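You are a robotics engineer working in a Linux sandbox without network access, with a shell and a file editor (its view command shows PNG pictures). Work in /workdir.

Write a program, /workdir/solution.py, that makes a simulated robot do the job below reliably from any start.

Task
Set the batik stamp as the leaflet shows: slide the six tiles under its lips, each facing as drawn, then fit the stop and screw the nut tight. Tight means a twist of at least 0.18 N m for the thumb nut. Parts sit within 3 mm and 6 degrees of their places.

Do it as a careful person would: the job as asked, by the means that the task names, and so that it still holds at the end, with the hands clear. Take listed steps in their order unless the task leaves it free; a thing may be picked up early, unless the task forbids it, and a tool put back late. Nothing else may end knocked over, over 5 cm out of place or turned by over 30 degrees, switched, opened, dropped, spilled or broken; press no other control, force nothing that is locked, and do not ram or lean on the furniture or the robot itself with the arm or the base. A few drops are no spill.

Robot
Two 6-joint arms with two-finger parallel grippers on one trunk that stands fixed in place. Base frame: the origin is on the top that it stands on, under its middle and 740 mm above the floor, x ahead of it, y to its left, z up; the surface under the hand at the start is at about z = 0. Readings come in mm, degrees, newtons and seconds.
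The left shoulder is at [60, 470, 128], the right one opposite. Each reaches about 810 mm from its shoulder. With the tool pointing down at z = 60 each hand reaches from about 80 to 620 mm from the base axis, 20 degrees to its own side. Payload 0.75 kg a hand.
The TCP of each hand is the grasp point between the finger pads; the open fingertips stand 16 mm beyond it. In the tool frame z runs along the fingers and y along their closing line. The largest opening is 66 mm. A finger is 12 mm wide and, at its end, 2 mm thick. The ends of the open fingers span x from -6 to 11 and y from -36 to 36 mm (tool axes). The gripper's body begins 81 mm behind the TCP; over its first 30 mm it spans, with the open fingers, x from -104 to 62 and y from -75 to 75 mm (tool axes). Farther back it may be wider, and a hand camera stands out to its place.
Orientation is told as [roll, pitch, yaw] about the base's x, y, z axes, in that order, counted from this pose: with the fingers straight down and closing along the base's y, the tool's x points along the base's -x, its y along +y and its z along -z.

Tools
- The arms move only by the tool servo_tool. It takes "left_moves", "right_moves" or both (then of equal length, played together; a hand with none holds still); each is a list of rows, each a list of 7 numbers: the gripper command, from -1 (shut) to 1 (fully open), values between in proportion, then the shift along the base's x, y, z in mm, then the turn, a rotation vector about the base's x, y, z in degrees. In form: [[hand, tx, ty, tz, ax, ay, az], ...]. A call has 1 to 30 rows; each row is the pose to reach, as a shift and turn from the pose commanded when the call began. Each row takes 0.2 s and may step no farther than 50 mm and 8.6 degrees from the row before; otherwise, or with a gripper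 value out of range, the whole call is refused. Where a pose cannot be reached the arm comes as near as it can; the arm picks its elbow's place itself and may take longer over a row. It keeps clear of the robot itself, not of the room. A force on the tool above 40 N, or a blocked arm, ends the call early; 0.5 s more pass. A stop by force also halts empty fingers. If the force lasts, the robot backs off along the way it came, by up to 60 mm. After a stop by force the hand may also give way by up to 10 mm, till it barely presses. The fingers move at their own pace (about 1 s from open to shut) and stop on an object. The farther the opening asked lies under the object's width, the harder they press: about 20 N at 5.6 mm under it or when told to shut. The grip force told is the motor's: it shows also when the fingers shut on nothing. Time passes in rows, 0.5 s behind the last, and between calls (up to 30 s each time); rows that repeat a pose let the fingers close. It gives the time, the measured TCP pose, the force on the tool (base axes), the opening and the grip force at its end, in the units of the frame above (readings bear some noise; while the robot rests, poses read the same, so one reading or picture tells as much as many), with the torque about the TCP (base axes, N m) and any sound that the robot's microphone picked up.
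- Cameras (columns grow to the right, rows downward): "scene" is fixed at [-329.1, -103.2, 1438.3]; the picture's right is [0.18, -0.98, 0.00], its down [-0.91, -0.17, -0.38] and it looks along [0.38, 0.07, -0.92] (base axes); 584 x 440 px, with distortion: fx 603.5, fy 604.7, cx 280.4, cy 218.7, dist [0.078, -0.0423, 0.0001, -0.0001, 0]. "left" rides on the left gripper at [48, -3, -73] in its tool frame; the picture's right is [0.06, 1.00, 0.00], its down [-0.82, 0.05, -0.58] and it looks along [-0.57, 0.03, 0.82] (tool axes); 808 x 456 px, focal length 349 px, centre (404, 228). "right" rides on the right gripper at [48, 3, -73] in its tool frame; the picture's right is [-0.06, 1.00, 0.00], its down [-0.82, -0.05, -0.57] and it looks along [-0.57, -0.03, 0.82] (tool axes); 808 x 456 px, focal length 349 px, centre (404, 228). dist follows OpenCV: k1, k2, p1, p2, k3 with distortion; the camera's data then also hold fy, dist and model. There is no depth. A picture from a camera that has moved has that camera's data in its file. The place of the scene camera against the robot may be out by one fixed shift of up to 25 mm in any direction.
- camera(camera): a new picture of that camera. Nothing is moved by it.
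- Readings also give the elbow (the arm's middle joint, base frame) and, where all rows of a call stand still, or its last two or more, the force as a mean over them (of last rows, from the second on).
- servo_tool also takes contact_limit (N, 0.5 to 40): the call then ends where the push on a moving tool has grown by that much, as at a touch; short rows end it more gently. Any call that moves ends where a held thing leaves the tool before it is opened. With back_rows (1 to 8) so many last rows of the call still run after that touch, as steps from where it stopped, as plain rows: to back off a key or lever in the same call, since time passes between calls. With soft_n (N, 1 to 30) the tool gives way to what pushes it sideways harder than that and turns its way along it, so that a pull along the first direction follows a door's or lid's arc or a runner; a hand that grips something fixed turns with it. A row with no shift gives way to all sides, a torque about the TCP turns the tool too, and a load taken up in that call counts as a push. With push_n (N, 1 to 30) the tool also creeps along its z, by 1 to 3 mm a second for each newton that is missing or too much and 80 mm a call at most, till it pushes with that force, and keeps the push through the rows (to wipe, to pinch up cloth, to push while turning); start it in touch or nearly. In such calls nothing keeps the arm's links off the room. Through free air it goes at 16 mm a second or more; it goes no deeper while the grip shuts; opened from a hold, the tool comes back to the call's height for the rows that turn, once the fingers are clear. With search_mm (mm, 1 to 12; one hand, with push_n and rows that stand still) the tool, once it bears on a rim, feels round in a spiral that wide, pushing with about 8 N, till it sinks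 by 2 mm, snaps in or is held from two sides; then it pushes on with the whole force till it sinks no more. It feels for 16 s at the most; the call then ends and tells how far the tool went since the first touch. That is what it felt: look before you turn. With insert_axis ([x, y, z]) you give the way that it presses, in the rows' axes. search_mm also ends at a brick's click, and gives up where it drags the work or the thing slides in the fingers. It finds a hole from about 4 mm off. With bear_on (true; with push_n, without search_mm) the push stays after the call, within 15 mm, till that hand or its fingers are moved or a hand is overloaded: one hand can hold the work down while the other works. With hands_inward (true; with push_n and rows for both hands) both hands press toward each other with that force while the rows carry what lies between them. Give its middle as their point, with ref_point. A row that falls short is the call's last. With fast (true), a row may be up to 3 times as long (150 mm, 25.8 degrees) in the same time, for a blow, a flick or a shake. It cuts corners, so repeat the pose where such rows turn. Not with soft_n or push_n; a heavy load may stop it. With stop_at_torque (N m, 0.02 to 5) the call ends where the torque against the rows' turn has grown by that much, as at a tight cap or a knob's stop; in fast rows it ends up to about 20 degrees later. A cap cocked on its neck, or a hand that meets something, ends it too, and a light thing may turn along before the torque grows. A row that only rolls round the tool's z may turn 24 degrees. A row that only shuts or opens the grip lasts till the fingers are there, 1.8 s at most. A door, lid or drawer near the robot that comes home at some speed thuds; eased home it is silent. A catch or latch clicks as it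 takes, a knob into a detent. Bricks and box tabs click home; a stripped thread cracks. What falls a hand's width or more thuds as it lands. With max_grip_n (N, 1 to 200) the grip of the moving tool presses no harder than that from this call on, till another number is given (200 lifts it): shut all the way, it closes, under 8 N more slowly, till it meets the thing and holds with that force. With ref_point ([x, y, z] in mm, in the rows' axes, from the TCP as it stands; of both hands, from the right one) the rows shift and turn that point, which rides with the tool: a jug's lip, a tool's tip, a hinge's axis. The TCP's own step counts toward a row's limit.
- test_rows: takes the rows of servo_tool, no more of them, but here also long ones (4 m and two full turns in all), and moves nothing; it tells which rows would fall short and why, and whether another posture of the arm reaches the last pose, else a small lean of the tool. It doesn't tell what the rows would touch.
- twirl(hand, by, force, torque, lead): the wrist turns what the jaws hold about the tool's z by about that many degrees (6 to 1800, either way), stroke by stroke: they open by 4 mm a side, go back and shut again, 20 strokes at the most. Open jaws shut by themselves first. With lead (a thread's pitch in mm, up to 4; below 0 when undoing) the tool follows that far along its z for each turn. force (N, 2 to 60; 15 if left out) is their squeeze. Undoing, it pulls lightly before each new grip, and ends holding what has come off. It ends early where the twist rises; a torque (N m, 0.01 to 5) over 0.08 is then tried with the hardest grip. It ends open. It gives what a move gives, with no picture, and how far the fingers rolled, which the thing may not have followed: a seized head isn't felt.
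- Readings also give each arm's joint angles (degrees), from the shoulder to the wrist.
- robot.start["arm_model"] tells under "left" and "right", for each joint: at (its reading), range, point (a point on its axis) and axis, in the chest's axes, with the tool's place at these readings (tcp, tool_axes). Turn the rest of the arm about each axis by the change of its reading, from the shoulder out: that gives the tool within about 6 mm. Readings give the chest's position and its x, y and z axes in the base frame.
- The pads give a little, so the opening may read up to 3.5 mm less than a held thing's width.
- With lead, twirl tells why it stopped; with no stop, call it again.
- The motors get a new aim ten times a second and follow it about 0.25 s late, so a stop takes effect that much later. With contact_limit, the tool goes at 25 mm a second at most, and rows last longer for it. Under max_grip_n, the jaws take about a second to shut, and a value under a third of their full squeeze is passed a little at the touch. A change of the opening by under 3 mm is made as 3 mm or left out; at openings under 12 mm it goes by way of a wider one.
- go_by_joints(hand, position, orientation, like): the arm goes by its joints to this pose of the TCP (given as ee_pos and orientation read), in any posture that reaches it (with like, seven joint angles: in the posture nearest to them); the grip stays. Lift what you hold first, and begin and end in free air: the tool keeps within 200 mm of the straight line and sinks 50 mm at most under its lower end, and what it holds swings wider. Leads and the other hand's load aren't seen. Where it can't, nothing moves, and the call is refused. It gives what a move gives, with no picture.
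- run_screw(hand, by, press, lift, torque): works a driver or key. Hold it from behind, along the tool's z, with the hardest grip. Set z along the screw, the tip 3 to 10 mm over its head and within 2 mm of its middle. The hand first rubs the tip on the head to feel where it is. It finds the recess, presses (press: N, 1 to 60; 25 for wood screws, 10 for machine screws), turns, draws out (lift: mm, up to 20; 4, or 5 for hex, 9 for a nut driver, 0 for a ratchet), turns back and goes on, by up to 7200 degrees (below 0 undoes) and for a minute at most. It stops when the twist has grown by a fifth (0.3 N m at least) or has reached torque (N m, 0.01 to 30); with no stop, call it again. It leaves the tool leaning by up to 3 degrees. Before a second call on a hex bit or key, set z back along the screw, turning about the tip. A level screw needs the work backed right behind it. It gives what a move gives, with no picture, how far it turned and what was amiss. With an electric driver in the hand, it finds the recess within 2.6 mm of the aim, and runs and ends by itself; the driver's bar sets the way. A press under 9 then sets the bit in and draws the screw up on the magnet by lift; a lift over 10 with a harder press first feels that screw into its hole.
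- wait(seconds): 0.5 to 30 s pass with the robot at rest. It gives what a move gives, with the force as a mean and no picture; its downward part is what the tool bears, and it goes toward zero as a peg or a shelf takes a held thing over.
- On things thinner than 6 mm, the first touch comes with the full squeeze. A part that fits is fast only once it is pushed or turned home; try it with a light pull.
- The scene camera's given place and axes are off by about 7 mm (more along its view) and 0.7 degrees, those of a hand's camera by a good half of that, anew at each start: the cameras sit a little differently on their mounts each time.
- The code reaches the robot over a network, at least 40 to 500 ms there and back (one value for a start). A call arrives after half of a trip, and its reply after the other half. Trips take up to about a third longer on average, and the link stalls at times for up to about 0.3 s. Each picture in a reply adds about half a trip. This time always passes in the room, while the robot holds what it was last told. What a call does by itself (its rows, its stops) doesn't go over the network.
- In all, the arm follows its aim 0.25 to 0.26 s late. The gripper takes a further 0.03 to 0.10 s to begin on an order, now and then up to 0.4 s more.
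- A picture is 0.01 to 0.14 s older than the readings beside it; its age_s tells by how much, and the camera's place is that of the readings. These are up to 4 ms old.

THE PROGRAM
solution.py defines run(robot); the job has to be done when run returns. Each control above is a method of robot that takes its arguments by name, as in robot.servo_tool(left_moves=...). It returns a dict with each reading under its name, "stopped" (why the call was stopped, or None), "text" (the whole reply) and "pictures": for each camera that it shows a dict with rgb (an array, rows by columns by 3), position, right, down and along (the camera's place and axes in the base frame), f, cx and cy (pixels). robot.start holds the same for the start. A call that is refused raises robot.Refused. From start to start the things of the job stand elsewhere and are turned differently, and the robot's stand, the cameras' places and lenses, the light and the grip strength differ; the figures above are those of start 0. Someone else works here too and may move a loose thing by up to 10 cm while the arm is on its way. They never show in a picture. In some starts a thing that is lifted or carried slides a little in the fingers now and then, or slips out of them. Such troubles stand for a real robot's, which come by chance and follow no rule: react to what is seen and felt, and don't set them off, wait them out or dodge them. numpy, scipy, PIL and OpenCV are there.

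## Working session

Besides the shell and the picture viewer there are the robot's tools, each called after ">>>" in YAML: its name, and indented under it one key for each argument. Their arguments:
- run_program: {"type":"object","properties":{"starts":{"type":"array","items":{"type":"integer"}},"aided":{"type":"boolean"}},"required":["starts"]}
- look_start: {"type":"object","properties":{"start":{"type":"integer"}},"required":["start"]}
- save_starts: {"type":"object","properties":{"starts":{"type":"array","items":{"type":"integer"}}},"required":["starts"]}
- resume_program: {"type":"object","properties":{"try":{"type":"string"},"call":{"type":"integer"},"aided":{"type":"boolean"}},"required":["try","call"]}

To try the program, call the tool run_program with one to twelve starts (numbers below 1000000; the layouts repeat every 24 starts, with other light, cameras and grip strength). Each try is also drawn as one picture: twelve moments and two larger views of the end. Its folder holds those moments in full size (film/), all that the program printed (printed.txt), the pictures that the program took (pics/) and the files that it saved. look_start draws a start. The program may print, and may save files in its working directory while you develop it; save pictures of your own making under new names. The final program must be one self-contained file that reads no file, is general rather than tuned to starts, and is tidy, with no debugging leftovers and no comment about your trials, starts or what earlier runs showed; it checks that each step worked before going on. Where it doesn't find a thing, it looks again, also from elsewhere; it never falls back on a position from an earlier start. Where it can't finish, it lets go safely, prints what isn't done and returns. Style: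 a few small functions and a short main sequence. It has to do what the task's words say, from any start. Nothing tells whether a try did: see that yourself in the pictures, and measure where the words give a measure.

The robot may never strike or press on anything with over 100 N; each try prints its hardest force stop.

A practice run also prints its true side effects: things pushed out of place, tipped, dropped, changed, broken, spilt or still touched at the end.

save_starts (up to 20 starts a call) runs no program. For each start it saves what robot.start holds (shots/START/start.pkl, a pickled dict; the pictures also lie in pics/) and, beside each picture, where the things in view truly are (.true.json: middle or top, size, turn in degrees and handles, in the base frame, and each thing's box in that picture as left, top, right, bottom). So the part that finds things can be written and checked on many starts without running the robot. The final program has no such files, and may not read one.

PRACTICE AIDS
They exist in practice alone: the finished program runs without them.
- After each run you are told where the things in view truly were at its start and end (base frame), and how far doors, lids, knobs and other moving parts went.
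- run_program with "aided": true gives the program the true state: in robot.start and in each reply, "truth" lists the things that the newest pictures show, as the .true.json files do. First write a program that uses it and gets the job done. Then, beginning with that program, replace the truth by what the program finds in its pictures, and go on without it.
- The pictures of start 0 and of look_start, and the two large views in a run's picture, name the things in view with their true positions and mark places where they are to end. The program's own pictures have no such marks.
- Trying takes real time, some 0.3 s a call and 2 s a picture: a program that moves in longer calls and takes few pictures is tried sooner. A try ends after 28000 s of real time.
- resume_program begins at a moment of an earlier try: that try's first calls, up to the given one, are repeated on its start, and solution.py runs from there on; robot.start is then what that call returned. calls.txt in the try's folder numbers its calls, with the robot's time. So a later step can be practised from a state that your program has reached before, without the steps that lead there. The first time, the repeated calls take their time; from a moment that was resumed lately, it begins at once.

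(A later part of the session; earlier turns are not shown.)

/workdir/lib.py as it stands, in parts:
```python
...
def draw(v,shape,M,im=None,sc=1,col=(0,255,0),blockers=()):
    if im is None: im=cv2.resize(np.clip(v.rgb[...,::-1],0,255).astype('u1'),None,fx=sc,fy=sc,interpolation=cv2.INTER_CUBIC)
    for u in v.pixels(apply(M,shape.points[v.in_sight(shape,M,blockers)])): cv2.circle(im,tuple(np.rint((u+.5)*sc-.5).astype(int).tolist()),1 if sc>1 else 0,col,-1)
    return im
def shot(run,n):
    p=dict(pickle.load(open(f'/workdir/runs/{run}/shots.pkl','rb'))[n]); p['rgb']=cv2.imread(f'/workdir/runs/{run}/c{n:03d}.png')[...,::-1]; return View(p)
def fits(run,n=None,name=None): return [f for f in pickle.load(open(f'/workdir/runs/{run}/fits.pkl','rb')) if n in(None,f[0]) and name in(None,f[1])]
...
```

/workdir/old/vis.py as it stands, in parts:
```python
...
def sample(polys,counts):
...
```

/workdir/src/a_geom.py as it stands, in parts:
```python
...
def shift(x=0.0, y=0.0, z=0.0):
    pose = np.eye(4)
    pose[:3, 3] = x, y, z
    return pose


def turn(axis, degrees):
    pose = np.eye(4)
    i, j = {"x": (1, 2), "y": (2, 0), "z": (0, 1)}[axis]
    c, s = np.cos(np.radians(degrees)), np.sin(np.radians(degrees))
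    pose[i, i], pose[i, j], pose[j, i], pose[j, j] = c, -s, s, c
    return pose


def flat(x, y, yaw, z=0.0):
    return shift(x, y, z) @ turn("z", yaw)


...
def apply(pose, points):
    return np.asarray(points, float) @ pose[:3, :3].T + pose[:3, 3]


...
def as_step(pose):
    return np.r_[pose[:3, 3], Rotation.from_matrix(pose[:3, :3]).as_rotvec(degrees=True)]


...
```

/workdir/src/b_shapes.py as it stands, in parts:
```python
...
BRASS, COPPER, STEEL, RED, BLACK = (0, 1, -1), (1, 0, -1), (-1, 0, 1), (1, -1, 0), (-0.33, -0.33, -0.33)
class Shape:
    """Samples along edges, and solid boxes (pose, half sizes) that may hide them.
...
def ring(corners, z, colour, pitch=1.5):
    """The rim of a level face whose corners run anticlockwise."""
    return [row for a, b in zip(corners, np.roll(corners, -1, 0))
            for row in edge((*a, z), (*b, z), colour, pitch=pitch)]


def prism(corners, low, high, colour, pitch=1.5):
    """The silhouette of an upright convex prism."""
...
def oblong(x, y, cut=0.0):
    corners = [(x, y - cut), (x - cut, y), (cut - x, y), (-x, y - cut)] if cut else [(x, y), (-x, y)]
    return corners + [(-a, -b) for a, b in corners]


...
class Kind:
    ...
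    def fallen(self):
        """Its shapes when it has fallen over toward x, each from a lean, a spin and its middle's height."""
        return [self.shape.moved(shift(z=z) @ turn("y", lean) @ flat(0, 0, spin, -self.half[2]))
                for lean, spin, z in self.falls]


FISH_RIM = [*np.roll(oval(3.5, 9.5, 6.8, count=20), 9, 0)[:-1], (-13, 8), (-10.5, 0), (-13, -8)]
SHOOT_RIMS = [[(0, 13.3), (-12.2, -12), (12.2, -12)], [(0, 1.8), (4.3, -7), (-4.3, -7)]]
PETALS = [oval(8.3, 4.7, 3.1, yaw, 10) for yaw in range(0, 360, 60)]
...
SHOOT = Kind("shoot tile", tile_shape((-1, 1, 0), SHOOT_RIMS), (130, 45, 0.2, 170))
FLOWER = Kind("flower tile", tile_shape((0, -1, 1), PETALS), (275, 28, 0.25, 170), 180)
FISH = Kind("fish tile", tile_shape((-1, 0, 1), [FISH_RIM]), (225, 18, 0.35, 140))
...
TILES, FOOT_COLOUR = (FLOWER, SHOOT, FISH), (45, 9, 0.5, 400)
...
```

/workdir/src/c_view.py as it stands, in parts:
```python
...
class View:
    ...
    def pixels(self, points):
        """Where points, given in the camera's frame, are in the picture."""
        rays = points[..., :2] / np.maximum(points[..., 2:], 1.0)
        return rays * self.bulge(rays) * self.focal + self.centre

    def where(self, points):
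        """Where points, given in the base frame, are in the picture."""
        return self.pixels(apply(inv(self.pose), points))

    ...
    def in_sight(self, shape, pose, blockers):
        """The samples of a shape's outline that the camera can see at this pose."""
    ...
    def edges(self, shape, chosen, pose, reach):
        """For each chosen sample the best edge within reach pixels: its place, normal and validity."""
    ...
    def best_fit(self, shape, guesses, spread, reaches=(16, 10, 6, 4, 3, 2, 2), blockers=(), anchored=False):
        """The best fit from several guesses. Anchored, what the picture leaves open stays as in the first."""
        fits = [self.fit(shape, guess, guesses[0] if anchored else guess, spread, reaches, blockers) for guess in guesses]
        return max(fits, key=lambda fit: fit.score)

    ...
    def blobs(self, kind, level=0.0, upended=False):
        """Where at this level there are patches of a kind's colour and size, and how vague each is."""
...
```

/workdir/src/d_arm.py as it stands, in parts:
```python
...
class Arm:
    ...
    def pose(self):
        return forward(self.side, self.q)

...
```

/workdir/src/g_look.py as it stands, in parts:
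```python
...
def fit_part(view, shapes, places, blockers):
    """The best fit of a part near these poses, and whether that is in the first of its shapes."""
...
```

```bash
cd /workdir && grep -v " move \|TEXT wait\| fit " runs/029_start120/trace.txt | cut -c1-190 | head -90
```

```text
363     0  CKPT 6
363     0  set_tile  shoot tile 180
366   617    = measure <shoot tile [ 76.0 280.4  -2.9] 96 FALLEN>
366   617   = find <shoot tile [ 76.0 280.4  -2.9] 96 FALLEN>
366   617   = plan_for <left g[  -3.0    0.0   28.0 -180.0    0.0    0.0] to [230.0 300.0   0.0   0.0   0.0 120.0] False 63>
369   626    = measure <shoot tile [ 75.6 280.1  -2.7] 96 FALLEN>
370   632    = settle True [ 0.4  0.0 -1.2  0.2  0.1  0.3]
371   634    = settle True [-0.7 -1.3 -0.4  0.1 -0.3  0.2]
372   636    = set_gap F[-0.1 -2.0  1.9] gap 29.0
372   636    = held_in [-177.1  -60.8   -2.7   -0.0    0.0 -174.2] F[-0.1 -2.0  1.9] gap 29.0
373   638   = pick_up True
373   638   put_down  left [230.0 300.0   0.0   0.0   0.0 120.0]
375   643    = settle True [2.0 1.0 1.2 0.3 0.0 0.3]
376   645    let_go left
378   647     = set_gap F[-1.0  1.1  0.3] gap 45.0
382   652    = measure <shoot tile [229.9 300.0  -4.5] 120 FALLEN>
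382   652   = find <shoot tile [229.9 300.0  -4.5] 120 FALLEN>
382   652   = plan_for <left g[   2.4   -0.0   30.2 -175.7    0.0   39.0] to [ 204.8  368.3   13.6  -71.7  -41.4 -102.4] False 26>
385   662    = measure <shoot tile [229.2 299.9  -2.7] 120 FALLEN>
386   668    = settle True [ 1.0 -0.8 -1.3 -0.2 -0.0 -0.1]
387   671    = settle True [ 1.0 -0.1 -0.3  0.2  0.3  0.1]
388   672    = set_gap F[ 0.0 -0.6  1.1] gap 29.0
388   672    = held_in [-196.5   92.8   -2.7    0.0   -0.0 -149.8] F[ 0.0 -0.6  1.1] gap 29.0
389   674   = pick_up True
389   674   put_down  left [ 204.8  368.3   13.6  -71.7  -41.4 -102.4]
393   685    = settle True [ 0.6 -0.2 -1.1  0.9  0.7 -0.3]
394   687    let_go left
396   689     = set_gap F[-0.7  0.4  1.6] gap 45.0
401   698    = measure <shoot tile [217.8 384.5 -21.2] -118 lean8 FALLEN>
401   698   = find <shoot tile [217.8 384.5 -21.2] -118 lean8 FALLEN>
401   698   = plan_for <None gNone to None False inf>
401   698  set_tile RAISED Failed("the shoot tile can't be grasped")
401   698  recover 
403   710  set_tile  shoot tile 180
403   710    sweep  shoot tile 150 -5
439   763    = measure <shoot tile [217.2 381.4 -23.6] -117 lean10 FALLEN>
439   763   = find <shoot tile [217.2 381.4 -23.6] -117 lean10 FALLEN>
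439   763   = plan_for <None gNone to None False inf>
439   763  set_tile RAISED Failed("the shoot tile can't be grasped")
439   763  recover 
441   775  set_tile  shoot tile 180
441   775    sweep  shoot tile 150 -5
477   829    = measure <shoot tile [216.4 381.5 -22.2] -117 lean11 FALLEN>
477   829   = find <shoot tile [216.4 381.5 -22.2] -117 lean11 FALLEN>
477   829   = plan_for <None gNone to None False inf>
477   829  set_tile RAISED Failed("the shoot tile can't be grasped")
477   829  recover 
479   841  set_tile  shoot tile 180
479   841    sweep  shoot tile 150 -5
515   894    = measure <shoot tile [218.9 384.2 -24.1] -119 lean12 FALLEN>
515   894   = find <shoot tile [218.9 384.2 -24.1] -119 lean12 FALLEN>
515   894   = plan_for <None gNone to None False inf>
515   894  set_tile RAISED Failed("the shoot tile can't be grasped")
515   894  recover 
517   906  set_tile  shoot tile 180
517   906    sweep  shoot tile 150 -5
553   959    = measure <shoot tile [216.4 381.2 -21.7] -116 lean11 FALLEN>
553   959   = find <shoot tile [216.4 381.2 -21.7] -116 lean11 FALLEN>
553   959   = plan_for <None gNone to None False inf>
553   959  set_tile RAISED Failed("the shoot tile can't be grasped")
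553   959  recover 
555   972  set_tile  shoot tile 180
555   972    sweep  shoot tile 150 -5
591  1026    = measure <shoot tile [215.2 381.0 -16.8] -119 lean11 FALLEN>
591  1026   = find <shoot tile [215.2 381.0 -16.8] -119 lean11 FALLEN>
591  1026   = plan_for <left g[   6.4   -0.0   30.4 -166.3    0.0   68.9] to [204.8 321.7  13.6  71.7 -41.4 102.4] False 61>
594  1043    = measure <shoot tile [217.0 384.9  -0.2] -121 FALLEN>
595  1055    = settle True [-1.3 -1.3 -1.3  1.2  0.7 -0.4]
596  1057    = settle True [ 0.1  0.1 -0.1 -0.1  0.1  0.1]
597  1058    = set_gap F[ 0.2 -0.2  0.1] gap 29.0
597  1058    = held_in [-281.5   80.9   -0.2   -0.0   -0.0  -31.2] F[ 0.2 -0.2  0.1] gap 29.0
598  1060    TEXT servo_tool {} left joints allow a turn about the tool's z of: [320.0, -20.0] | stopped in row 7 (left hand): the held thing left the tool; the commanded pose is now the mea
598  1060   pick_up RAISED Failed('the left arm did not get there (stopped in row 7 (left hand): the held thing left the tool; the commanded pose is now the measured one)')
598  1060  recover 
600  1062   = set_gap F[-0.3 -1.0  0.4] gap 12.1
601  1064   look_for_dropped  shoot tile [217.3 386.0  37.4]
604  1070    = measure <shoot tile [219.1 372.3 -25.8] -107 lean5 FALLEN>
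605  1080  set_tile  shoot tile 180
608  1084    = measure <shoot tile [221.4 374.9 -17.0] -107 lean8 FALLEN>
608  1084   = find <shoot tile [221.4 374.9 -17.0] -107 lean8 FALLEN>
608  1084   = plan_for <left g[   6.4   -0.0   30.4 -166.3    0.0   68.9] to [204.8 321.7  13.6  71.7 -41.4 102.4] False 57>
612  1101    = measure <shoot tile [214.6 381.3  -0.0] -106 FALLEN>
615  1114    = measure None
615  1114   = pick_up False
615  1114    sweep  shoot tile 150 -5
651  1179    = measure <shoot tile [215.6 374.6 -28.7] -103 lean15 FALLEN>
651  1179   = find <shoot tile [215.6 374.6 -28.7] -103 lean15 FALLEN>
651  1179   = plan_for <None gNone to None False inf>
651  1179  set_tile RAISED Failed("the shoot tile can't be grasped")
651  1179  recover 
```

View /workdir/runs/029_start120/film.png

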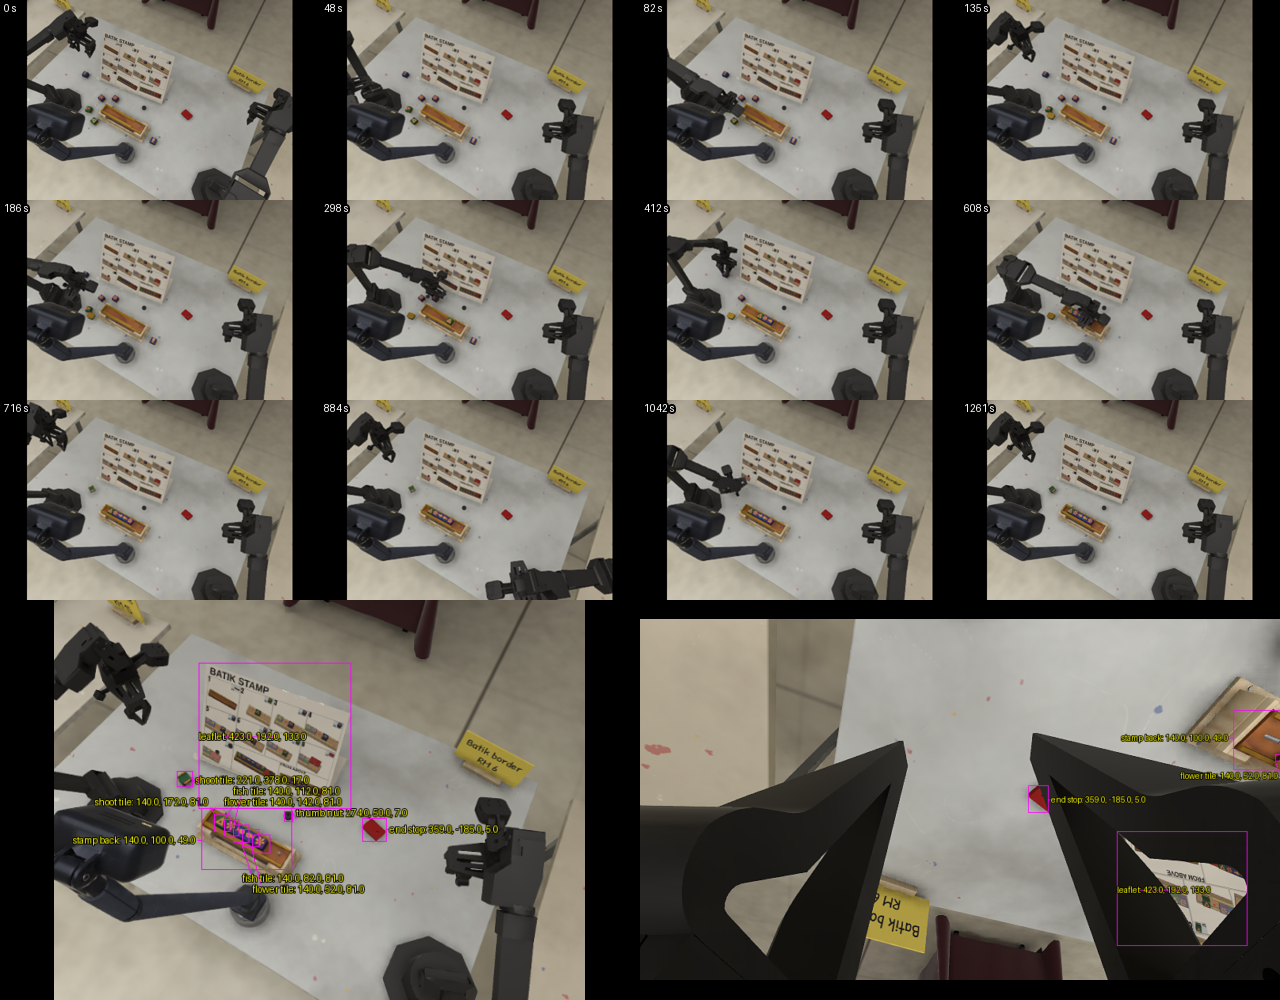

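```bash
cd /workdir && grep "^\(401\|439\|594\|615\) .* fit " runs/029_start120/trace.txt | cut -c1-150; cat > t18.py <<'EOF'
from lib import *
import time,sys
np.set_printoptions(precision=1,suppress=True)
ims=[]
CASES=[('024_start8',74,FLOWER),('024_start2',172,FLOWER),('028_start120',366,SHOOT)]+[('029_start120',n,SHOOT) for n in (401,439,515,594,604,615)]
for run,n,kind in CASES:
    v=shot(run,n); F=fits(run,n)
    if not F: print('nofit',run,n); continue
    v.pose=F[0][4]; near=(v.pose@F[0][2])[:3,3]
    B=sorted(v.blobs(kind,0,True),key=lambda b:norm(b[0]-near))
    for s,_ in B[:1]:
        print(run,n,s,end='')
        t=time.time(); shapes=[kind.shape]+kind.fallen(); res={}; keep=[]
        bf=v.best_fit
        def w(shape,*a,**k):
            f=bf(shape,*a,**k); res[id(f)]=shape; keep.append(f); print(' ',shapes.index(shape),f.matched,round(f.share,2),end=';'); return f
        v.best_fit=w
        f,up=fit_part(v,shapes,[flat(*s[:2],y) for y in range(0,360,30)],())
        print('\n  ->',shapes.index(res[id(f)]),f.matched,round(f.share,2),as_step(v.pose@f.pose),up,round(time.time()-t,1))
        u=v.where(s).astype(int); im=draw(v,res[id(f)],f.pose,sc=3,col=(255,255,0)); x,y=np.clip(u*3-200,0,(2424-400,1368-400)); ims.append(im[y:y+400,x:x+400])
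while len(ims)%3: ims.append(0*ims[0])
cv2.imwrite('v/a.png',np.vstack([np.hstack(ims[k:k+3]) for k in range(0,len(ims),3)]))
EOF
OMP_NUM_THREADS=1 python t18.py
```

```text
401   698     fit shoot tile <fit 70 0.29> [   0.3    3.0    7.1    0.1    0.2 -120.2]
401   698     fit shoot tile <fit 74 0.29> [  5.9   0.3 -14.1  -0.2  -0.4 150.3]
401   698     fit shoot tile <fit 74 0.29> [  5.9   0.3 -14.1  -0.2  -0.4 150.3]
401   698     fit <fit 106 0.43> [  -0.3   -0.6   -0.4    0.2    0.0 -119.4]
401   698     fit <fit 123 0.49> [  -0.3   -0.3    0.1    0.2    0.0 -120.3]
401   698     fit <fit 65 0.53> [   1.3    1.8   -3.7    0.1    0.1 -119.0]
401   698     fit <fit 65 0.53> [   1.3    1.8   -3.7    0.1    0.1 -119.0]
401   698     fit <fit 33 0.40> [ -2.8   5.0  -0.6  -0.1  -0.1 150.0]
401   698     fit shoot tile <fit 97 0.38> [  5.5  -3.1 -27.2   7.7   3.8 -30.3]
401   698     fit <fit 89 0.61> [   4.9   -2.0  -13.8    4.6   -2.2 -119.5]
401   698     fit <fit 89 0.61> [   4.9   -2.0  -13.8    4.6   -2.2 -119.5]
401   698     fit <fit 89 0.73> [   1.9   -0.1  -21.2   -8.2    6.0 -117.8]
401   698     fit <fit 89 0.73> [   1.9   -0.1  -21.2   -8.2    6.0 -117.8]
401   698     fit <fit 31 0.35> [-2.0 -2.7 -2.1  5.8 -7.3 60.3]
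439   763     fit shoot tile <fit 48 0.20> [   1.3    3.1    3.9   -0.0    0.1 -119.5]
439   763     fit shoot tile <fit 51 0.21> [ 12.0   2.2  -7.6   0.0   0.0 -93.0]
439   763     fit shoot tile <fit 51 0.21> [ 12.0   2.2  -7.6   0.0   0.0 -93.0]
439   763     fit <fit 48 0.34> [ 3.7 -2.0 -0.9 -0.1  0.1 61.2]
439   763     fit <fit 48 0.34> [ 3.7 -2.0 -0.9 -0.1  0.1 61.2]
439   763     fit <fit 65 0.53> [   2.2    2.4   -3.8   -0.0    0.1 -119.1]
439   763     fit <fit 65 0.53> [   2.2    2.4   -3.8   -0.0    0.1 -119.1]
439   763     fit <fit 18 0.33> [ -5.5   0.7   0.1  -0.0  -0.0 147.3]
439   763     fit shoot tile <fit 90 0.36> [  7.4  -1.2 -21.9   1.4   0.1 150.7]
439   763     fit <fit 92 0.63> [   6.1   -3.3  -17.6    2.6   -3.1 -118.9]
439   763     fit <fit 91 0.63> [   6.2   -3.4  -18.0    2.8   -3.6 -118.9]
439   763     fit <fit 91 0.75> [   2.0   -2.1  -23.6  -11.4    4.7 -117.3]
439   763     fit <fit 91 0.75> [   2.0   -2.1  -23.6  -11.4    4.7 -117.3]
439   763     fit <fit 33 0.37> [ -0.6  -1.1  -0.3   6.3 -11.2  60.3]
594  1043     fit shoot tile <fit 23 0.10> [ -0.6   5.3   4.6  -0.0  -0.0 -25.1]
594  1043     fit shoot tile <fit 29 0.17> [ -1.5 -12.9   1.9  -0.0  -0.1 -36.3]
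594  1043     fit shoot tile <fit 29 0.17> [ -1.5 -12.9   1.9  -0.0  -0.1 -36.3]
594  1043     fit <fit 32 0.26> [ 11.2   0.8   1.3  -0.0  -0.1 -29.1]
594  1043     fit <fit 53 0.22> [  -1.2    4.3    1.2    0.1    0.1 -151.8]
594  1043     fit <fit 41 0.17> [  1.9  -0.6   3.3   0.0   0.0 -57.9]
594  1043     fit <fit 57 0.30> [  -0.3  -10.4    3.5    0.2   -0.0 -128.5]
594  1043     fit <fit 18 0.20> [ 8.4  2.6  0.8 -0.0 -0.0 60.3]
594  1043     fit shoot tile <fit 43 0.26> [ -2.7 -17.7   4.1  -3.4  -1.4 -32.3]
594  1043     fit <fit 35 0.29> [ -1.6   7.0   3.1  -5.0 -10.9 151.2]
594  1043     fit <fit 65 0.30> [  -3.4  -11.5   14.9    4.9    0.9 -153.6]
594  1043     fit <fit 28 0.27> [ -6.4   1.0   1.5  10.1  -0.1 154.9]
594  1043     fit <fit 115 0.60> [  -5.3  -21.7   16.7   -1.2   -3.4 -121.0]
594  1043     fit <fit 19 0.25> [  0.8  -4.1  -0.8  -6.3  -5.3 149.8]
615  1114     fit shoot tile <fit 33 0.17> [ -1.5  -1.0   5.0   0.0   0.0 -93.2]
615  1114     fit shoot tile <fit 59 0.32> [  0.1  -2.2   6.8   0.2  -0.0 165.3]
615  1114     fit shoot tile <fit 59 0.32> [  0.1  -2.2   6.8   0.2  -0.0 165.3]
615  1114     fit <fit 38 0.47> [ 0.6 -1.1  3.1  0.0 -0.0 73.4]
615  1114     fit <fit 38 0.47> [ 0.6 -1.1  3.1  0.0 -0.0 73.4]
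615  1114     fit <fit 50 0.54> [  -1.5   -8.0    0.2   -0.1    0.0 -106.8]
615  1114     fit <fit 25 0.41> [ 2.9  3.1 -0.0  0.0  0.0 73.6]
615  1114     fit <fit 28 0.41> [ 0.1 -2.9  3.0 -0.1 -0.0 71.6]
615  1114     fit shoot tile <fit 62 0.32> [   0.2   -3.0    6.3    7.3    5.0 -106.9]
615  1114     fit <fit 42 0.54> [ 1.0  0.4  3.8  7.1 -9.3 73.4]
615  1114     fit <fit 42 0.54> [ 1.0  0.4  3.8  7.1 -9.3 73.4]
615  1114     fit <fit 43 0.50> [  5.6   4.0  -0.7 -20.0  -6.0  28.9]
615  1114     fit <fit 43 0.50> [  5.6   4.0  -0.7 -20.0  -6.0  28.9]
615  1114     fit <fit 31 0.51> [ 0.7 -2.0  2.1  4.9 -7.3 72.4]
024_start8 74 [  23.5 -313.8   17.4]  0 74 0.27;  0 211 0.83;
  -> 0 211 0.83 [  21.7 -306.0   -2.5    0.3   -0.0   12.8] True 1.0
024_start2 172 [ 477.0   55.1   17.4]  0 21 0.09;  0 47 0.18;  0 47 0.18;  1 30 0.31;  2 30 0.31;  3 65 0.67;  4 65 0.67;  5 15 0.15;  0 54 0.22;  1 50 0.54;  2 50 0.54;  3 71 0.74;  4 71 0.74;  5 24 0.34;
  -> 3 71 0.74 [476.3  48.0  -5.0  -0.6   1.4  38.7] False 9.2
028_start120 366 [  77.3  279.5   17.4]  0 11 0.06;  0 28 0.14;  0 28 0.14;  1 12 0.17;  2 12 0.17;  3 17 0.28;  4 17 0.28;  5 27 1.0;
  -> 5 27 1.0 [ 76.3 279.7  -4.3   0.0  -0.0  96.0] False 4.7
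029_start120 401 [ 216.0  384.6   17.4]  0 70 0.29;  0 74 0.29;  0 74 0.29;  1 106 0.43;  2 123 0.49;  3 65 0.53;  4 65 0.53;  5 33 0.4;  0 97 0.38;  1 89 0.61;  2 89 0.61;  3 89 0.73;  4 89 0.73;  5 31 0.35;
  -> 3 89 0.73 [ 217.8  384.5  -21.2   -8.2    6.0 -117.8] False 9.3
029_start120 439 [ 215.2  383.5   17.4]  0 48 0.2;  0 51 0.21;  0 51 0.21;  1 48 0.34;  2 48 0.34;  3 65 0.53;  4 65 0.53;  5 18 0.33;  0 90 0.36;  1 92 0.63;  2 91 0.63;  3 91 0.75;  4 91 0.75;  5 33 0.37;
  -> 3 91 0.75 [ 217.2  381.4  -23.6  -11.4    4.7 -117.3] False 9.6
029_start120 515 [ 214.9  383.2   17.4]  0 46 0.2;  0 51 0.22;  0 51 0.22;  1 49 0.34;  2 49 0.34;  3 64 0.52;  4 64 0.52;  5 19 0.35;  0 92 0.36;  1 85 0.7;  2 85 0.7;  3 88 0.65;  4 88 0.65;  5 32 0.36;
  -> 1 85 0.7 [ 218.9  384.2  -24.1    0.6   14.7 -117.9] False 9.8
029_start120 594 [ 214.8  386.8   17.4]  0 51 0.25;  0 51 0.25;  0 51 0.25;  1 35 0.36;  2 35 0.36;  3 54 0.36;  4 107 0.58;  5 29 0.32;  0 59 0.29;  1 38 0.44;  2 38 0.44;  3 30 0.53;  4 115 0.6;  5 34 0.5;
  -> 4 115 0.6 [ 217.0  385.1   -0.2   -1.2   -3.2 -121.0] False 9.3
029_start120 604 [ 213.7  378.6   17.4]  0 52 0.21;  0 52 0.21;  0 52 0.21;  1 56 0.39;  2 57 0.4;  3 61 0.5;  4 61 0.5;  5 29 0.33;  0 83 0.34;  1 89 0.62;  2 89 0.62;  3 78 0.64;  4 78 0.64;  5 31 0.35;
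  -> 1 89 0.62 [ 219.1  372.3  -25.8   -5.3   -3.0 -106.5] False 9.8
029_start120 615 [ 216.3  389.2   17.4]  0 33 0.17;  0 63 0.34;  0 63 0.34;  1 38 0.47;  2 38 0.47;  3 48 0.52;  4 27 0.45;  5 27 0.39;  0 64 0.33;  1 42 0.54;  2 42 0.54;  3 50 0.47;  4 71 0.42;  5 28 0.46;
  -> 3 48 0.52 [ 214.8  381.2    0.2   -0.1    0.0 -106.8] False 9.4
```

View /workdir/v/a.png

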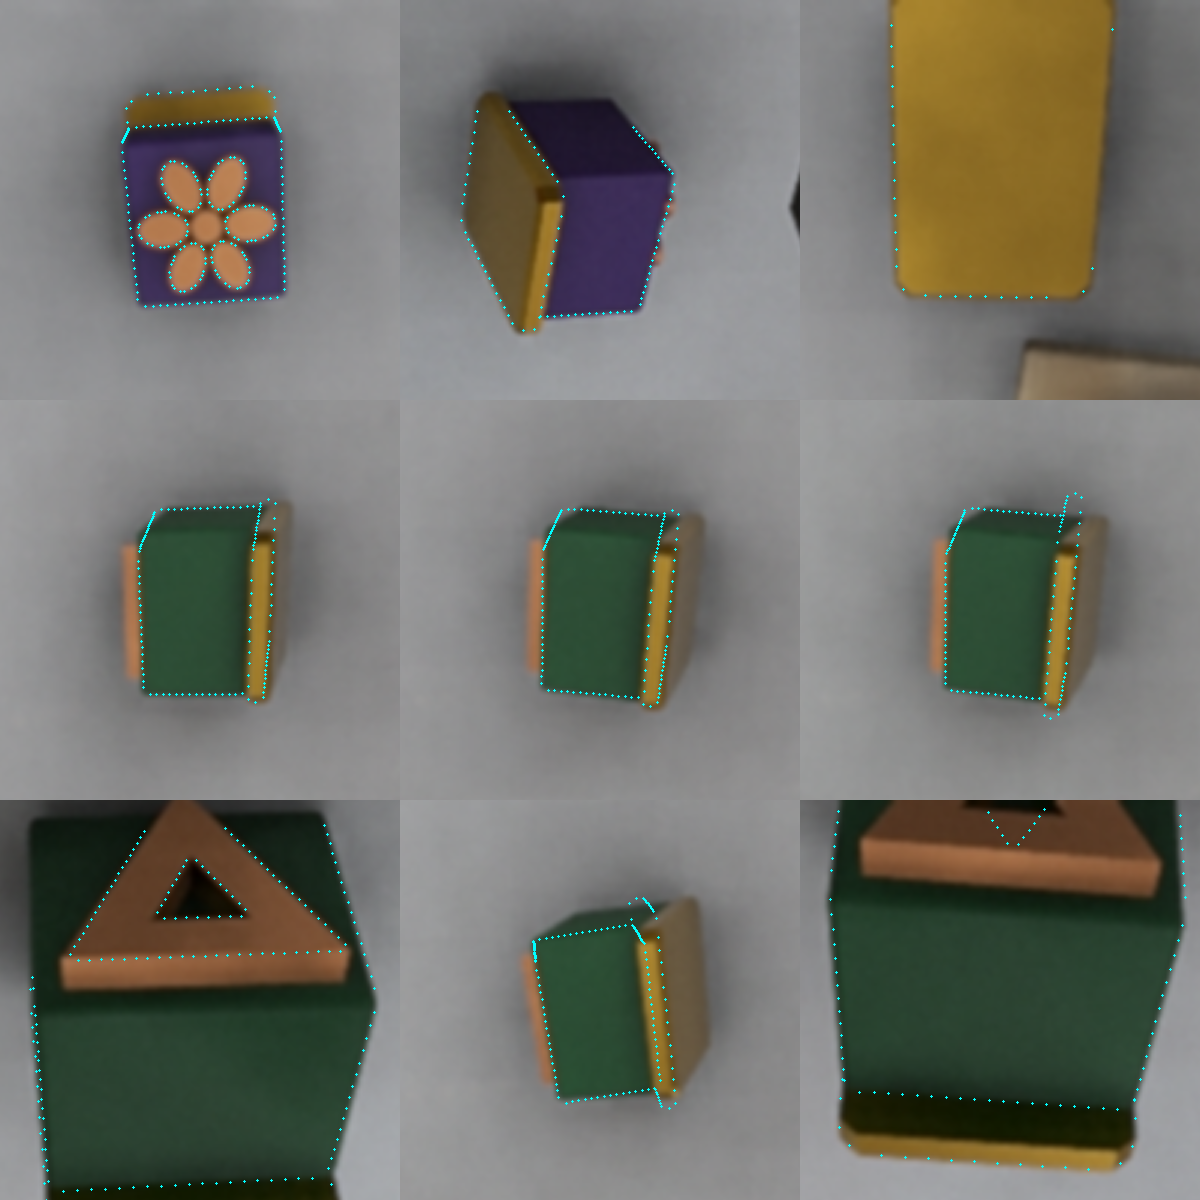

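```bash
cd /workdir && cat > t23.py <<'EOF'
from lib import *
np.set_printoptions(precision=1,suppress=True)
ims=[]
for run,n,kind,k,x,y,yaw in [('029_start120',401,SHOOT,3,217,385,-119),('029_start120',594,SHOOT,3,217,385,-121),('029_start120',604,SHOOT,3,215,381,-107),('029_start120',615,SHOOT,3,215,381,-107),('024_start2',172,FLOWER,2,476.3,48,38.7),('029_start120',612,SHOOT,3,215,381,-107)]:
    v=shot(run,n); v.pose=fits(run,n)[0][4]; S=kind.fallen()[k]
    f=v.best_fit(S,[inv(v.pose)@flat(x+a,y+b,yaw) for a in (0,3,-3) for b in (0,3,-3)],(10,10,3,.5,.5,20)); print(n,f.matched,f.share,as_step(v.pose@f.pose))
    ch=v.in_sight(S,f.pose,()); found,out,valid=v.edges(S,ch,f.pose,2); u=v.pixels(apply(f.pose,S.points[ch])); ok=valid&(abs(((found-u)*out).sum(1))<.9)
    c=u.mean(0); r=abs(u-c).max()*1.25; sc=200/r; A=np.array([[sc,0,200-sc*c[0]],[0,sc,200-sc*c[1]]])
    im=cv2.warpAffine(np.clip(255*(np.clip(v.rgb[...,::-1],0,255)/255)**.7,0,255).astype('u1'),A,(400,400),flags=cv2.INTER_CUBIC)
    for p,o in zip(u,ok): cv2.circle(im,tuple(np.rint(A@np.r_[p,1]).astype(int).tolist()),1,(0,255,0) if o else (0,0,255),-1)
    ims.append(im)
cv2.imwrite('v/a.png',np.vstack([np.hstack(ims[k:k+3]) for k in range(0,len(ims),3)]))
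EOF
OMP_NUM_THREADS=1 python t23.py
```

```text
401 65 0.5327868852459017 [ 217.1  386.5   -2.3    0.1    0.0 -119.2]
594 112 0.6054054054054054 [ 216.5  386.0    0.3   -0.2   -0.1 -119.5]
604 61 0.5 [ 215.2  381.9   -2.5    0.1    0.0 -106.5]
615 59 0.5130434782608696 [ 215.2  382.5   -0.4   -0.2    0.0 -106.8]
172 62 0.6458333333333334 [476.0  48.6  -3.9  -0.1   0.1  37.8]
612 103 0.5819209039548022 [ 215.1  381.8    0.4   -0.2   -0.0 -107.1]
```

View /workdir/v/a.png

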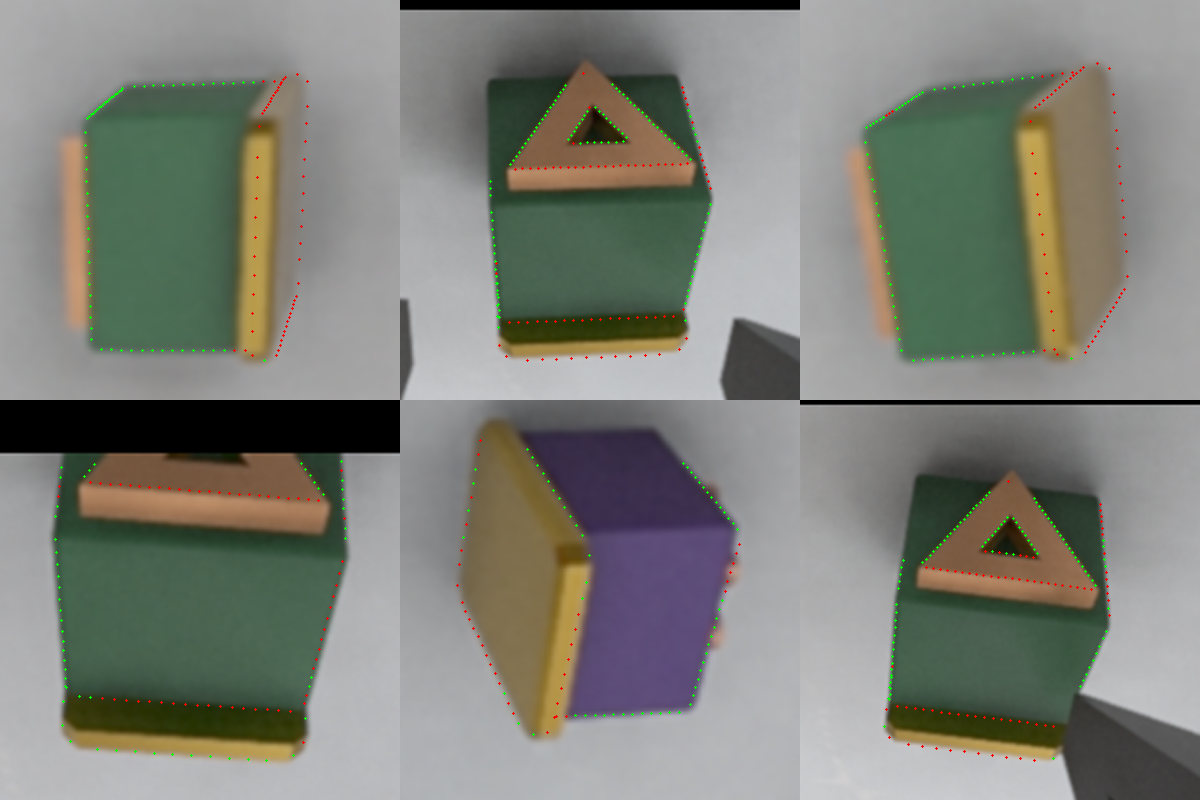

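```bash
cd /workdir && cat > t24.py <<'EOF'
from lib import *
import lib,random,multiprocessing as mp
np.set_printoptions(precision=2,suppress=True)
def mk(kind,t,h,r,w,fy,lean=None):
    paint,rims={SHOOT:((-1,1,0),SHOOT_RIMS),FLOWER:((0,-1,1),PETALS),FISH:((-1,0,1),[FISH_RIM])}[kind]
    design = [row for rim in rims for row in ring(np.array(rim), r, COPPER, 1.0)]
    rows = prism(oblong(15, fy, 2), 0, t, BRASS, 2.5) + prism(oblong(w, w), t, h, paint) + design
    foot = [(shift(z=t/2), half) for half in ((14.95, fy-2.1, t/2-.05), (12.9, fy-.05, t/2-.05))]
    return Shape(rows, [*foot, (shift(z=(t+h)/2), (w-.15,w-.15,(h-t)/2-.2))])
C=[]
for run,n,kind,sp,x,y,yaw in [('029_start120',401,SHOOT,270,217,386,-119),('029_start120',594,SHOOT,270,216.5,386,-119.5),('029_start120',604,SHOOT,270,215,382,-106.5),('029_start120',615,SHOOT,270,215,382,-107),('024_start2',172,FLOWER,90,476,48.6,38),('029_start120',612,SHOOT,270,215,382,-107)]:
    v=shot(run,n); v.pose=fits(run,n)[0][4]
    C.append((v,kind,inv(v.pose)@flat(x,y,yaw,17-1)@turn('y',103)@flat(0,0,sp,-14.5)))
random.seed(0); K={k.name:k for k in TILES}
for run in ('028_start121','028_start125','028_start127','028_start130'):
    F=list({f[0]:f for f in fits(run) if f[1] in K}.values())
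    for f in random.sample(F,5): C.append((shot(run,f[0]),K[f[1]],f[2]))
def ev(p):
    S={k:mk(k,*p) for k in TILES}
    o=[v.best_fit(S[k],[g],(5,5,5,1.5,1.5,1.5),(6,4,3,2,2)).share for v,k,g in C]
    return p,np.array(o)
if __name__=='__main__':
    P=[(t,h,r,14.65,20) for t in (3,3.5,4,4.5) for h in (25,26,27) for r in (28,29,30) if 2<=r-h<=4]
    for p,o in sorted(mp.Pool(2).map(ev,P),key=lambda x:-x[1][:6].mean()-x[1][6:].mean()): print(p,o[:6],o[6:].mean().round(3))
EOF
OMP_NUM_THREADS=1 python t24.py
```

```text
(3, 25, 28, 14.65, 20) [ 0.68  0.68  0.64  0.63  0.79  0.64] 0.765
(3.5, 25, 28, 14.65, 20) [ 0.66  0.67  0.62  0.64  0.84  0.64] 0.75
(3.5, 25, 29, 14.65, 20) [ 0.66  0.66  0.62  0.59  0.84  0.61] 0.751
(3, 25, 29, 14.65, 20) [ 0.68  0.63  0.64  0.56  0.79  0.59] 0.752
(4, 25, 29, 14.65, 20) [ 0.63  0.65  0.61  0.58  0.82  0.61] 0.745
(4, 26, 29, 14.65, 20) [ 0.63  0.60  0.62  0.57  0.78  0.61] 0.753
(4, 25, 28, 14.65, 20) [ 0.63  0.65  0.61  0.60  0.82  0.62] 0.716
(4.5, 26, 29, 14.65, 20) [ 0.64  0.56  0.61  0.56  0.82  0.59] 0.739
(4.5, 26, 30, 14.65, 20) [ 0.64  0.65  0.61  0.44  0.82  0.58] 0.742
(3.5, 26, 29, 14.65, 20) [ 0.55  0.60  0.52  0.61  0.74  0.65] 0.746
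(4, 26, 30, 14.65, 20) [ 0.63  0.64  0.62  0.44  0.78  0.58] 0.737
(3.5, 26, 30, 14.65, 20) [ 0.55  0.63  0.52  0.47  0.74  0.58] 0.743
(3, 26, 29, 14.65, 20) [ 0.53  0.58  0.51  0.59  0.64  0.65] 0.732
(3, 26, 28, 14.65, 20) [ 0.53  0.67  0.51  0.55  0.64  0.64] 0.711
(4.5, 27, 30, 14.65, 20) [ 0.56  0.60  0.52  0.41  0.72  0.57] 0.737
(4.5, 25, 29, 14.65, 20) [ 0.57  0.62  0.53  0.57  0.56  0.60] 0.721
(4, 26, 28, 14.65, 20) [ 0.63  0.63  0.62  0.51  0.78  0.61] 0.654
(3, 26, 30, 14.65, 20) [ 0.53  0.62  0.51  0.48  0.64  0.58] 0.725
(3.5, 26, 28, 14.65, 20) [ 0.55  0.64  0.52  0.53  0.74  0.63] 0.685
(4.5, 25, 28, 14.65, 20) [ 0.57  0.66  0.53  0.60  0.56  0.62] 0.693
(4.5, 26, 28, 14.65, 20) [ 0.64  0.64  0.61  0.51  0.82  0.61] 0.635
(3.5, 27, 29, 14.65, 20) [ 0.52  0.61  0.53  0.52  0.59  0.61] 0.695
(4, 27, 30, 14.65, 20) [ 0.53  0.58  0.51  0.41  0.64  0.56] 0.719
(4, 27, 29, 14.65, 20) [ 0.53  0.60  0.51  0.49  0.64  0.58] 0.695
(4.5, 27, 29, 14.65, 20) [ 0.56  0.57  0.52  0.49  0.72  0.56] 0.674
(3, 27, 29, 14.65, 20) [ 0.52  0.58  0.51  0.53  0.56  0.56] 0.7
(3.5, 27, 30, 14.65, 20) [ 0.52  0.57  0.53  0.44  0.59  0.55] 0.707
(3, 27, 30, 14.65, 20) [ 0.52  0.31  0.51  0.42  0.56  0.55] 0.697
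```

```bash
cd /workdir && grep -h -A12 '"shoot tile"' shots/0/pics/*scene.true.json | head -30; python - <<'EOF'
import re
s=open('/workdir/t24.py').read()
s=s.replace("P=[(t,h,r,14.65,20) for t in (3,3.5,4,4.5) for h in (25,26,27) for r in (28,29,30) if 2<=r-h<=4]","P=[(t,h,h+d,w,fy) for t in (2.5,3) for h in (24,24.5,25) for d in (2.5,3,3.5) for w in (14.65,14.85) for fy in (20,)]")
open('/workdir/t24.py','w').write(s)
EOF
OMP_NUM_THREADS=1 python t24.py | head -14
```

```text
{"time_s": 0.0, "things": [{"name": "shoot tile", "centre": [65.0, 247.0, 15.0], "size": [30.0, 40.0, 29.0], "yaw": -8.0, "tilt": 0, "foot_top_z": [0.0, 29.0], "box": [164, 259, 183, 277]}, {"name": "flower tile", "centre": [240.0, 226.0, 15.0], "size": [30.0, 40.0, 29.0], "yaw": -4.0, "tilt": 0, "foot_top_z": [0.0, 29.0], "box": [189, 197, 207, 215]}, {"name": "fish tile", "centre": [290.0, 484.0, 15.0], "size": [30.0, 40.0, 29.0], "yaw": 5.0, "tilt": 0, "foot_top_z": [0.0, 29.0], "box": [99, 165, 116, 180]}, {"name": "fish tile", "centre": [128.0, -95.0, 15.0], "size": [30.0, 40.0, 29.0], "yaw": 3.0, "tilt": 0, "foot_top_z": [0.0, 29.0], "box": [304, 259, 322, 275]}, {"name": "flower tile", "centre": [203.0, 298.0, 15.0], "size": [30.0, 40.0, 29.0], "yaw": 169.0, "tilt": 0, "foot_top_z": [0.0, 29.0], "box": [158, 205, 177, 223]}, {"name": "shoot tile", "centre": [107.0, 317.0, 15.0], "size": [30.0, 40.0, 29.0], "yaw": -168.0, "tilt": 0, "foot_top_z": [0.0, 29.0], "box": [142, 240, 159, 255]}, {"name": "end stop", "centre": [359.0, -185.0, 5.0], "size": [58.0, 40.0, 10.0], "yaw": -108.0, "tilt": 0, "foot_top_z": [0.0, 10.0], "box": [348, 180, 374, 202]}, {"name": "thumb nut", "centre": [274.0, 50.0, 7.0], "size": [26.0, 26.0, 13.0], "yaw": -84.0, "tilt": 0, "foot_top_z": [0.0, 13.0], "box": [262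, 200, 272, 211]}, {"name": "leaflet", "centre": [423.0, 192.0, 133.0], "size": [420.0, 193.0, 265.0], "yaw": -84.0, "tilt": 0, "foot_top_z": [0.0, 265.0], "box": [130, 66, 308, 186]}]}
(3, 24.5, 28.0, 14.65, 20) [ 0.67  0.73  0.64  0.64  0.78  0.68] 0.794
(3, 25, 28.5, 14.65, 20) [ 0.68  0.70  0.64  0.64  0.79  0.68] 0.787
(2.5, 24.5, 28.0, 14.65, 20) [ 0.68  0.69  0.62  0.62  0.72  0.68] 0.786
(2.5, 24, 27.5, 14.65, 20) [ 0.69  0.67  0.60  0.63  0.78  0.63] 0.787
(3, 25, 28, 14.65, 20) [ 0.68  0.68  0.64  0.63  0.79  0.64] 0.765
(3, 24, 27.5, 14.65, 20) [ 0.68  0.69  0.62  0.63  0.73  0.63] 0.773
(3, 25, 28.5, 14.85, 20) [ 0.68  0.66  0.63  0.61  0.81  0.65] 0.752
(3, 24.5, 27.5, 14.65, 20) [ 0.67  0.65  0.64  0.63  0.78  0.60] 0.755
(2.5, 25, 28.5, 14.65, 20) [ 0.59  0.68  0.54  0.62  0.73  0.67] 0.77
(2.5, 24.5, 27.5, 14.65, 20) [ 0.68  0.62  0.62  0.60  0.72  0.61] 0.763
(2.5, 25, 28, 14.65, 20) [ 0.59  0.65  0.54  0.61  0.73  0.64] 0.756
(2.5, 24, 27, 14.65, 20) [ 0.69  0.57  0.60  0.53  0.78  0.54] 0.752
(3, 25, 27.5, 14.65, 20) [ 0.68  0.63  0.64  0.57  0.79  0.60] 0.714
(2.5, 24.5, 28.0, 14.85, 20) [ 0.68  0.62  0.62  0.51  0.72  0.57] 0.742
```

```bash
cd /workdir && python - <<'EOF'
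s=open('/workdir/t24.py').read()
s=s.replace("    design = [row for rim in rims for row in ring(np.array(rim), r, COPPER, 1.0)]\n","""    design = [row for rim in rims for row in ring(np.array(rim), r, COPPER, 1.0)]
    if lean: design=[row for rim in rims for row in prism(np.array(rim), h, r, COPPER, 1.0) if not row[1][2] and (row[2][2]>0 or row[3][2]<0) and not (row[0][2]==h and rim is SHOOT_RIMS[1])]
""")
s=s.replace("P=[(t,h,h+d,w,fy) for t in (2.5,3) for h in (24,24.5,25) for d in (2.5,3,3.5) for w in (14.65,14.85) for fy in (20,)]","P=[(3,h,h+d,14.65,20,1) for h in (24,24.5,25,25.5,26) for d in (3,3.5,4,4.5)]+[(3,25,28.5,14.65,20,0)]")
open('/workdir/t24.py','w').write(s)
EOF
OMP_NUM_THREADS=1 python t24.py | head -22
```

```text
(3, 25, 28.5, 14.65, 20, 0) [ 0.68  0.70  0.64  0.64  0.79  0.68] 0.787
(3, 25, 28, 14.65, 20, 1) [ 0.68  0.77  0.64  0.81  0.79  0.77] 0.686
(3, 25, 28.5, 14.65, 20, 1) [ 0.68  0.79  0.64  0.83  0.79  0.75] 0.664
(3, 24.5, 28.0, 14.65, 20, 1) [ 0.67  0.82  0.64  0.79  0.78  0.75] 0.663
(3, 24.5, 27.5, 14.65, 20, 1) [ 0.67  0.71  0.64  0.77  0.78  0.70] 0.691
(3, 25.5, 28.5, 14.65, 20, 1) [ 0.56  0.77  0.53  0.81  0.74  0.78] 0.673
(3, 24, 27.5, 14.65, 20, 1) [ 0.68  0.69  0.62  0.74  0.73  0.67] 0.65
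(3, 25.5, 29.0, 14.65, 20, 1) [ 0.56  0.72  0.53  0.84  0.74  0.74] 0.648
(3, 24, 27, 14.65, 20, 1) [ 0.68  0.61  0.62  0.68  0.73  0.63] 0.655
(3, 24.5, 28.5, 14.65, 20, 1) [ 0.67  0.69  0.64  0.73  0.78  0.66] 0.601
(3, 25, 29, 14.65, 20, 1) [ 0.68  0.56  0.64  0.75  0.79  0.59] 0.597
(3, 24, 28, 14.65, 20, 1) [ 0.68  0.68  0.62  0.62  0.73  0.65] 0.6
(3, 26, 29, 14.65, 20, 1) [ 0.53  0.68  0.51  0.53  0.64  0.75] 0.649
(3, 26, 29.5, 14.65, 20, 1) [ 0.53  0.69  0.51  0.53  0.64  0.67] 0.625
(3, 25, 29.5, 14.65, 20, 1) [ 0.68  0.56  0.64  0.75  0.79  0.51] 0.546
(3, 24, 28.5, 14.65, 20, 1) [ 0.68  0.62  0.62  0.62  0.73  0.55] 0.561
(3, 24.5, 29.0, 14.65, 20, 1) [ 0.67  0.54  0.64  0.73  0.78  0.49] 0.554
(3, 25.5, 29.5, 14.65, 20, 1) [ 0.56  0.51  0.53  0.76  0.74  0.51] 0.592
(3, 25.5, 30.0, 14.65, 20, 1) [ 0.56  0.55  0.53  0.75  0.74  0.53] 0.552
(3, 26, 30, 14.65, 20, 1) [ 0.53  0.60  0.51  0.54  0.64  0.56] 0.564
(3, 26, 30.5, 14.65, 20, 1) [ 0.53  0.44  0.51  0.56  0.64  0.52] 0.507
```

```bash
cd /workdir && python - <<'EOF'
s=open('/workdir/t24.py').read()
s=s.replace("def mk(kind,t,h,r,w,fy,lean=None):","def mk(kind,t,h,r,w,fy,lean=None,col=BRASS):").replace("0, t, BRASS, 2.5)","0, t, col, 2.5)")
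s=s.replace("P=[(3,h,h+d,14.65,20,1) for h in (24,24.5,25,25.5,26) for d in (3,3.5,4,4.5)]+[(3,25,28.5,14.65,20,0)]","P=[(3,h,h+3.5,14.65,20,0,c) for h in (24.6,25) for c in (BRASS,(0,1.01,-1),(.3,.7,-1),(.5,.5,-1),(1,0,-1))]")
s+='''
    S0={k:mk(k,3,26,29,14.65,20) for k in TILES}; S1={k:mk(k,3,25,28.5,14.65,20,0,(.5,.5,-1)) for k in TILES}
    for v,k,g in C[6:]:
        a,b=(v.best_fit(S[k],[g],(4,3,3,2,8,3),(6,4,3,2,2)) for S in (S0,S1)); print(k.name,round(g[2,3]),round(a.share,2),round(b.share,2),as_step(inv(a.pose)@b.pose))
'''
open('/workdir/t24.py','w').write(s)
EOF
OMP_NUM_THREADS=1 python t24.py
```

```text
(3, 24.6, 28.1, 14.65, 20, 0, (1, 0, -1)) [ 0.92  0.70  0.93  0.63  0.99  0.66] 0.83
(3, 25, 28.5, 14.65, 20, 0, (1, 0, -1)) [ 0.87  0.69  0.93  0.63  0.95  0.66] 0.823
(3, 24.6, 28.1, 14.65, 20, 0, (0.5, 0.5, -1)) [ 0.79  0.71  0.88  0.62  0.99  0.68] 0.823
(3, 24.6, 28.1, 14.65, 20, 0, (0.3, 0.7, -1)) [ 0.72  0.71  0.85  0.64  0.99  0.70] 0.813
(3, 25, 28.5, 14.65, 20, 0, (0.5, 0.5, -1)) [ 0.75  0.69  0.87  0.62  0.98  0.66] 0.816
(3, 25, 28.5, 14.65, 20, 0, (0.3, 0.7, -1)) [ 0.72  0.70  0.85  0.64  0.97  0.69] 0.805
(3, 24.6, 28.1, 14.65, 20, 0, (0, 1.01, -1)) [ 0.69  0.71  0.83  0.63  0.99  0.68] 0.796
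(3, 25, 28.5, 14.65, 20, 0, (0, 1.01, -1)) [ 0.70  0.71  0.87  0.63  0.97  0.69] 0.787
(3, 24.6, 28.1, 14.65, 20, 0, (0, 1, -1)) [ 0.68  0.71  0.63  0.61  0.77  0.69] 0.794
(3, 25, 28.5, 14.65, 20, 0, (0, 1, -1)) [ 0.68  0.70  0.64  0.64  0.79  0.68] 0.787
shoot tile 110 0.63 0.72 [-0.27  0.05  0.60  0.06  0.35  0.09]
fish tile 112 0.77 0.83 [ 0.17  0.02  0.51  0.04 -0.45 -0.19]
shoot tile 131 0.85 0.9 [-0.18  0.02  0.45 -0.07  0.33  0.08]
fish tile 156 0.44 0.44 [ 0.02  0.14  0.09 -0.03  0.34  0.02]
shoot tile 111 0.66 0.77 [ 0.13  0.01  0.23  0.06 -0.53  0.08]
flower tile 109 0.84 0.94 [-0.15 -0.06  0.77 -0.14 -0.04 -0.07]
fish tile 108 0.74 0.82 [-0.13  0.07  0.56  0.13  0.18  0.16]
fish tile 108 0.76 0.84 [-0.16  0.05  0.67  0.10  0.13  0.12]
fish tile 109 0.77 0.86 [ 0.10 -0.04  0.61 -0.09 -0.09 -0.01]
shoot tile 110 0.82 0.91 [-0.14  0.04  0.58  0.05  0.17  0.10]
fish tile 102 0.67 0.77 [ 0.12 -0.03  0.44 -0.05 -0.32  0.16]
fish tile 102 0.71 0.81 [-0.36 -0.17  0.74 -0.37  0.33  0.04]
fish tile 102 0.75 0.79 [ 0.12 -0.05  0.55 -0.09 -0.22  0.12]
flower tile 116 0.75 0.82 [ 0.29 -0.16  0.59 -0.30 -0.46  0.09]
flower tile 102 0.82 0.93 [-0.12 -0.10  0.68 -0.22  0.06 -0.04]
fish tile 144 0.8 0.92 [-0.19  0.01 -0.01  0.03  0.72  0.23]
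shoot tile 108 0.67 0.78 [ 1.00  0.03  0.97 -0.21 -0.58  0.47]
flower tile 110 0.81 0.9 [ 0.27 -0.07  0.56 -0.16 -0.63 -0.04]
flower tile 109 0.75 0.81 [ 0.05  0.00  0.51  0.00 -0.11  0.02]
shoot tile 108 0.69 0.79 [ 0.97  0.02  0.95 -0.27 -0.58  0.49]
```

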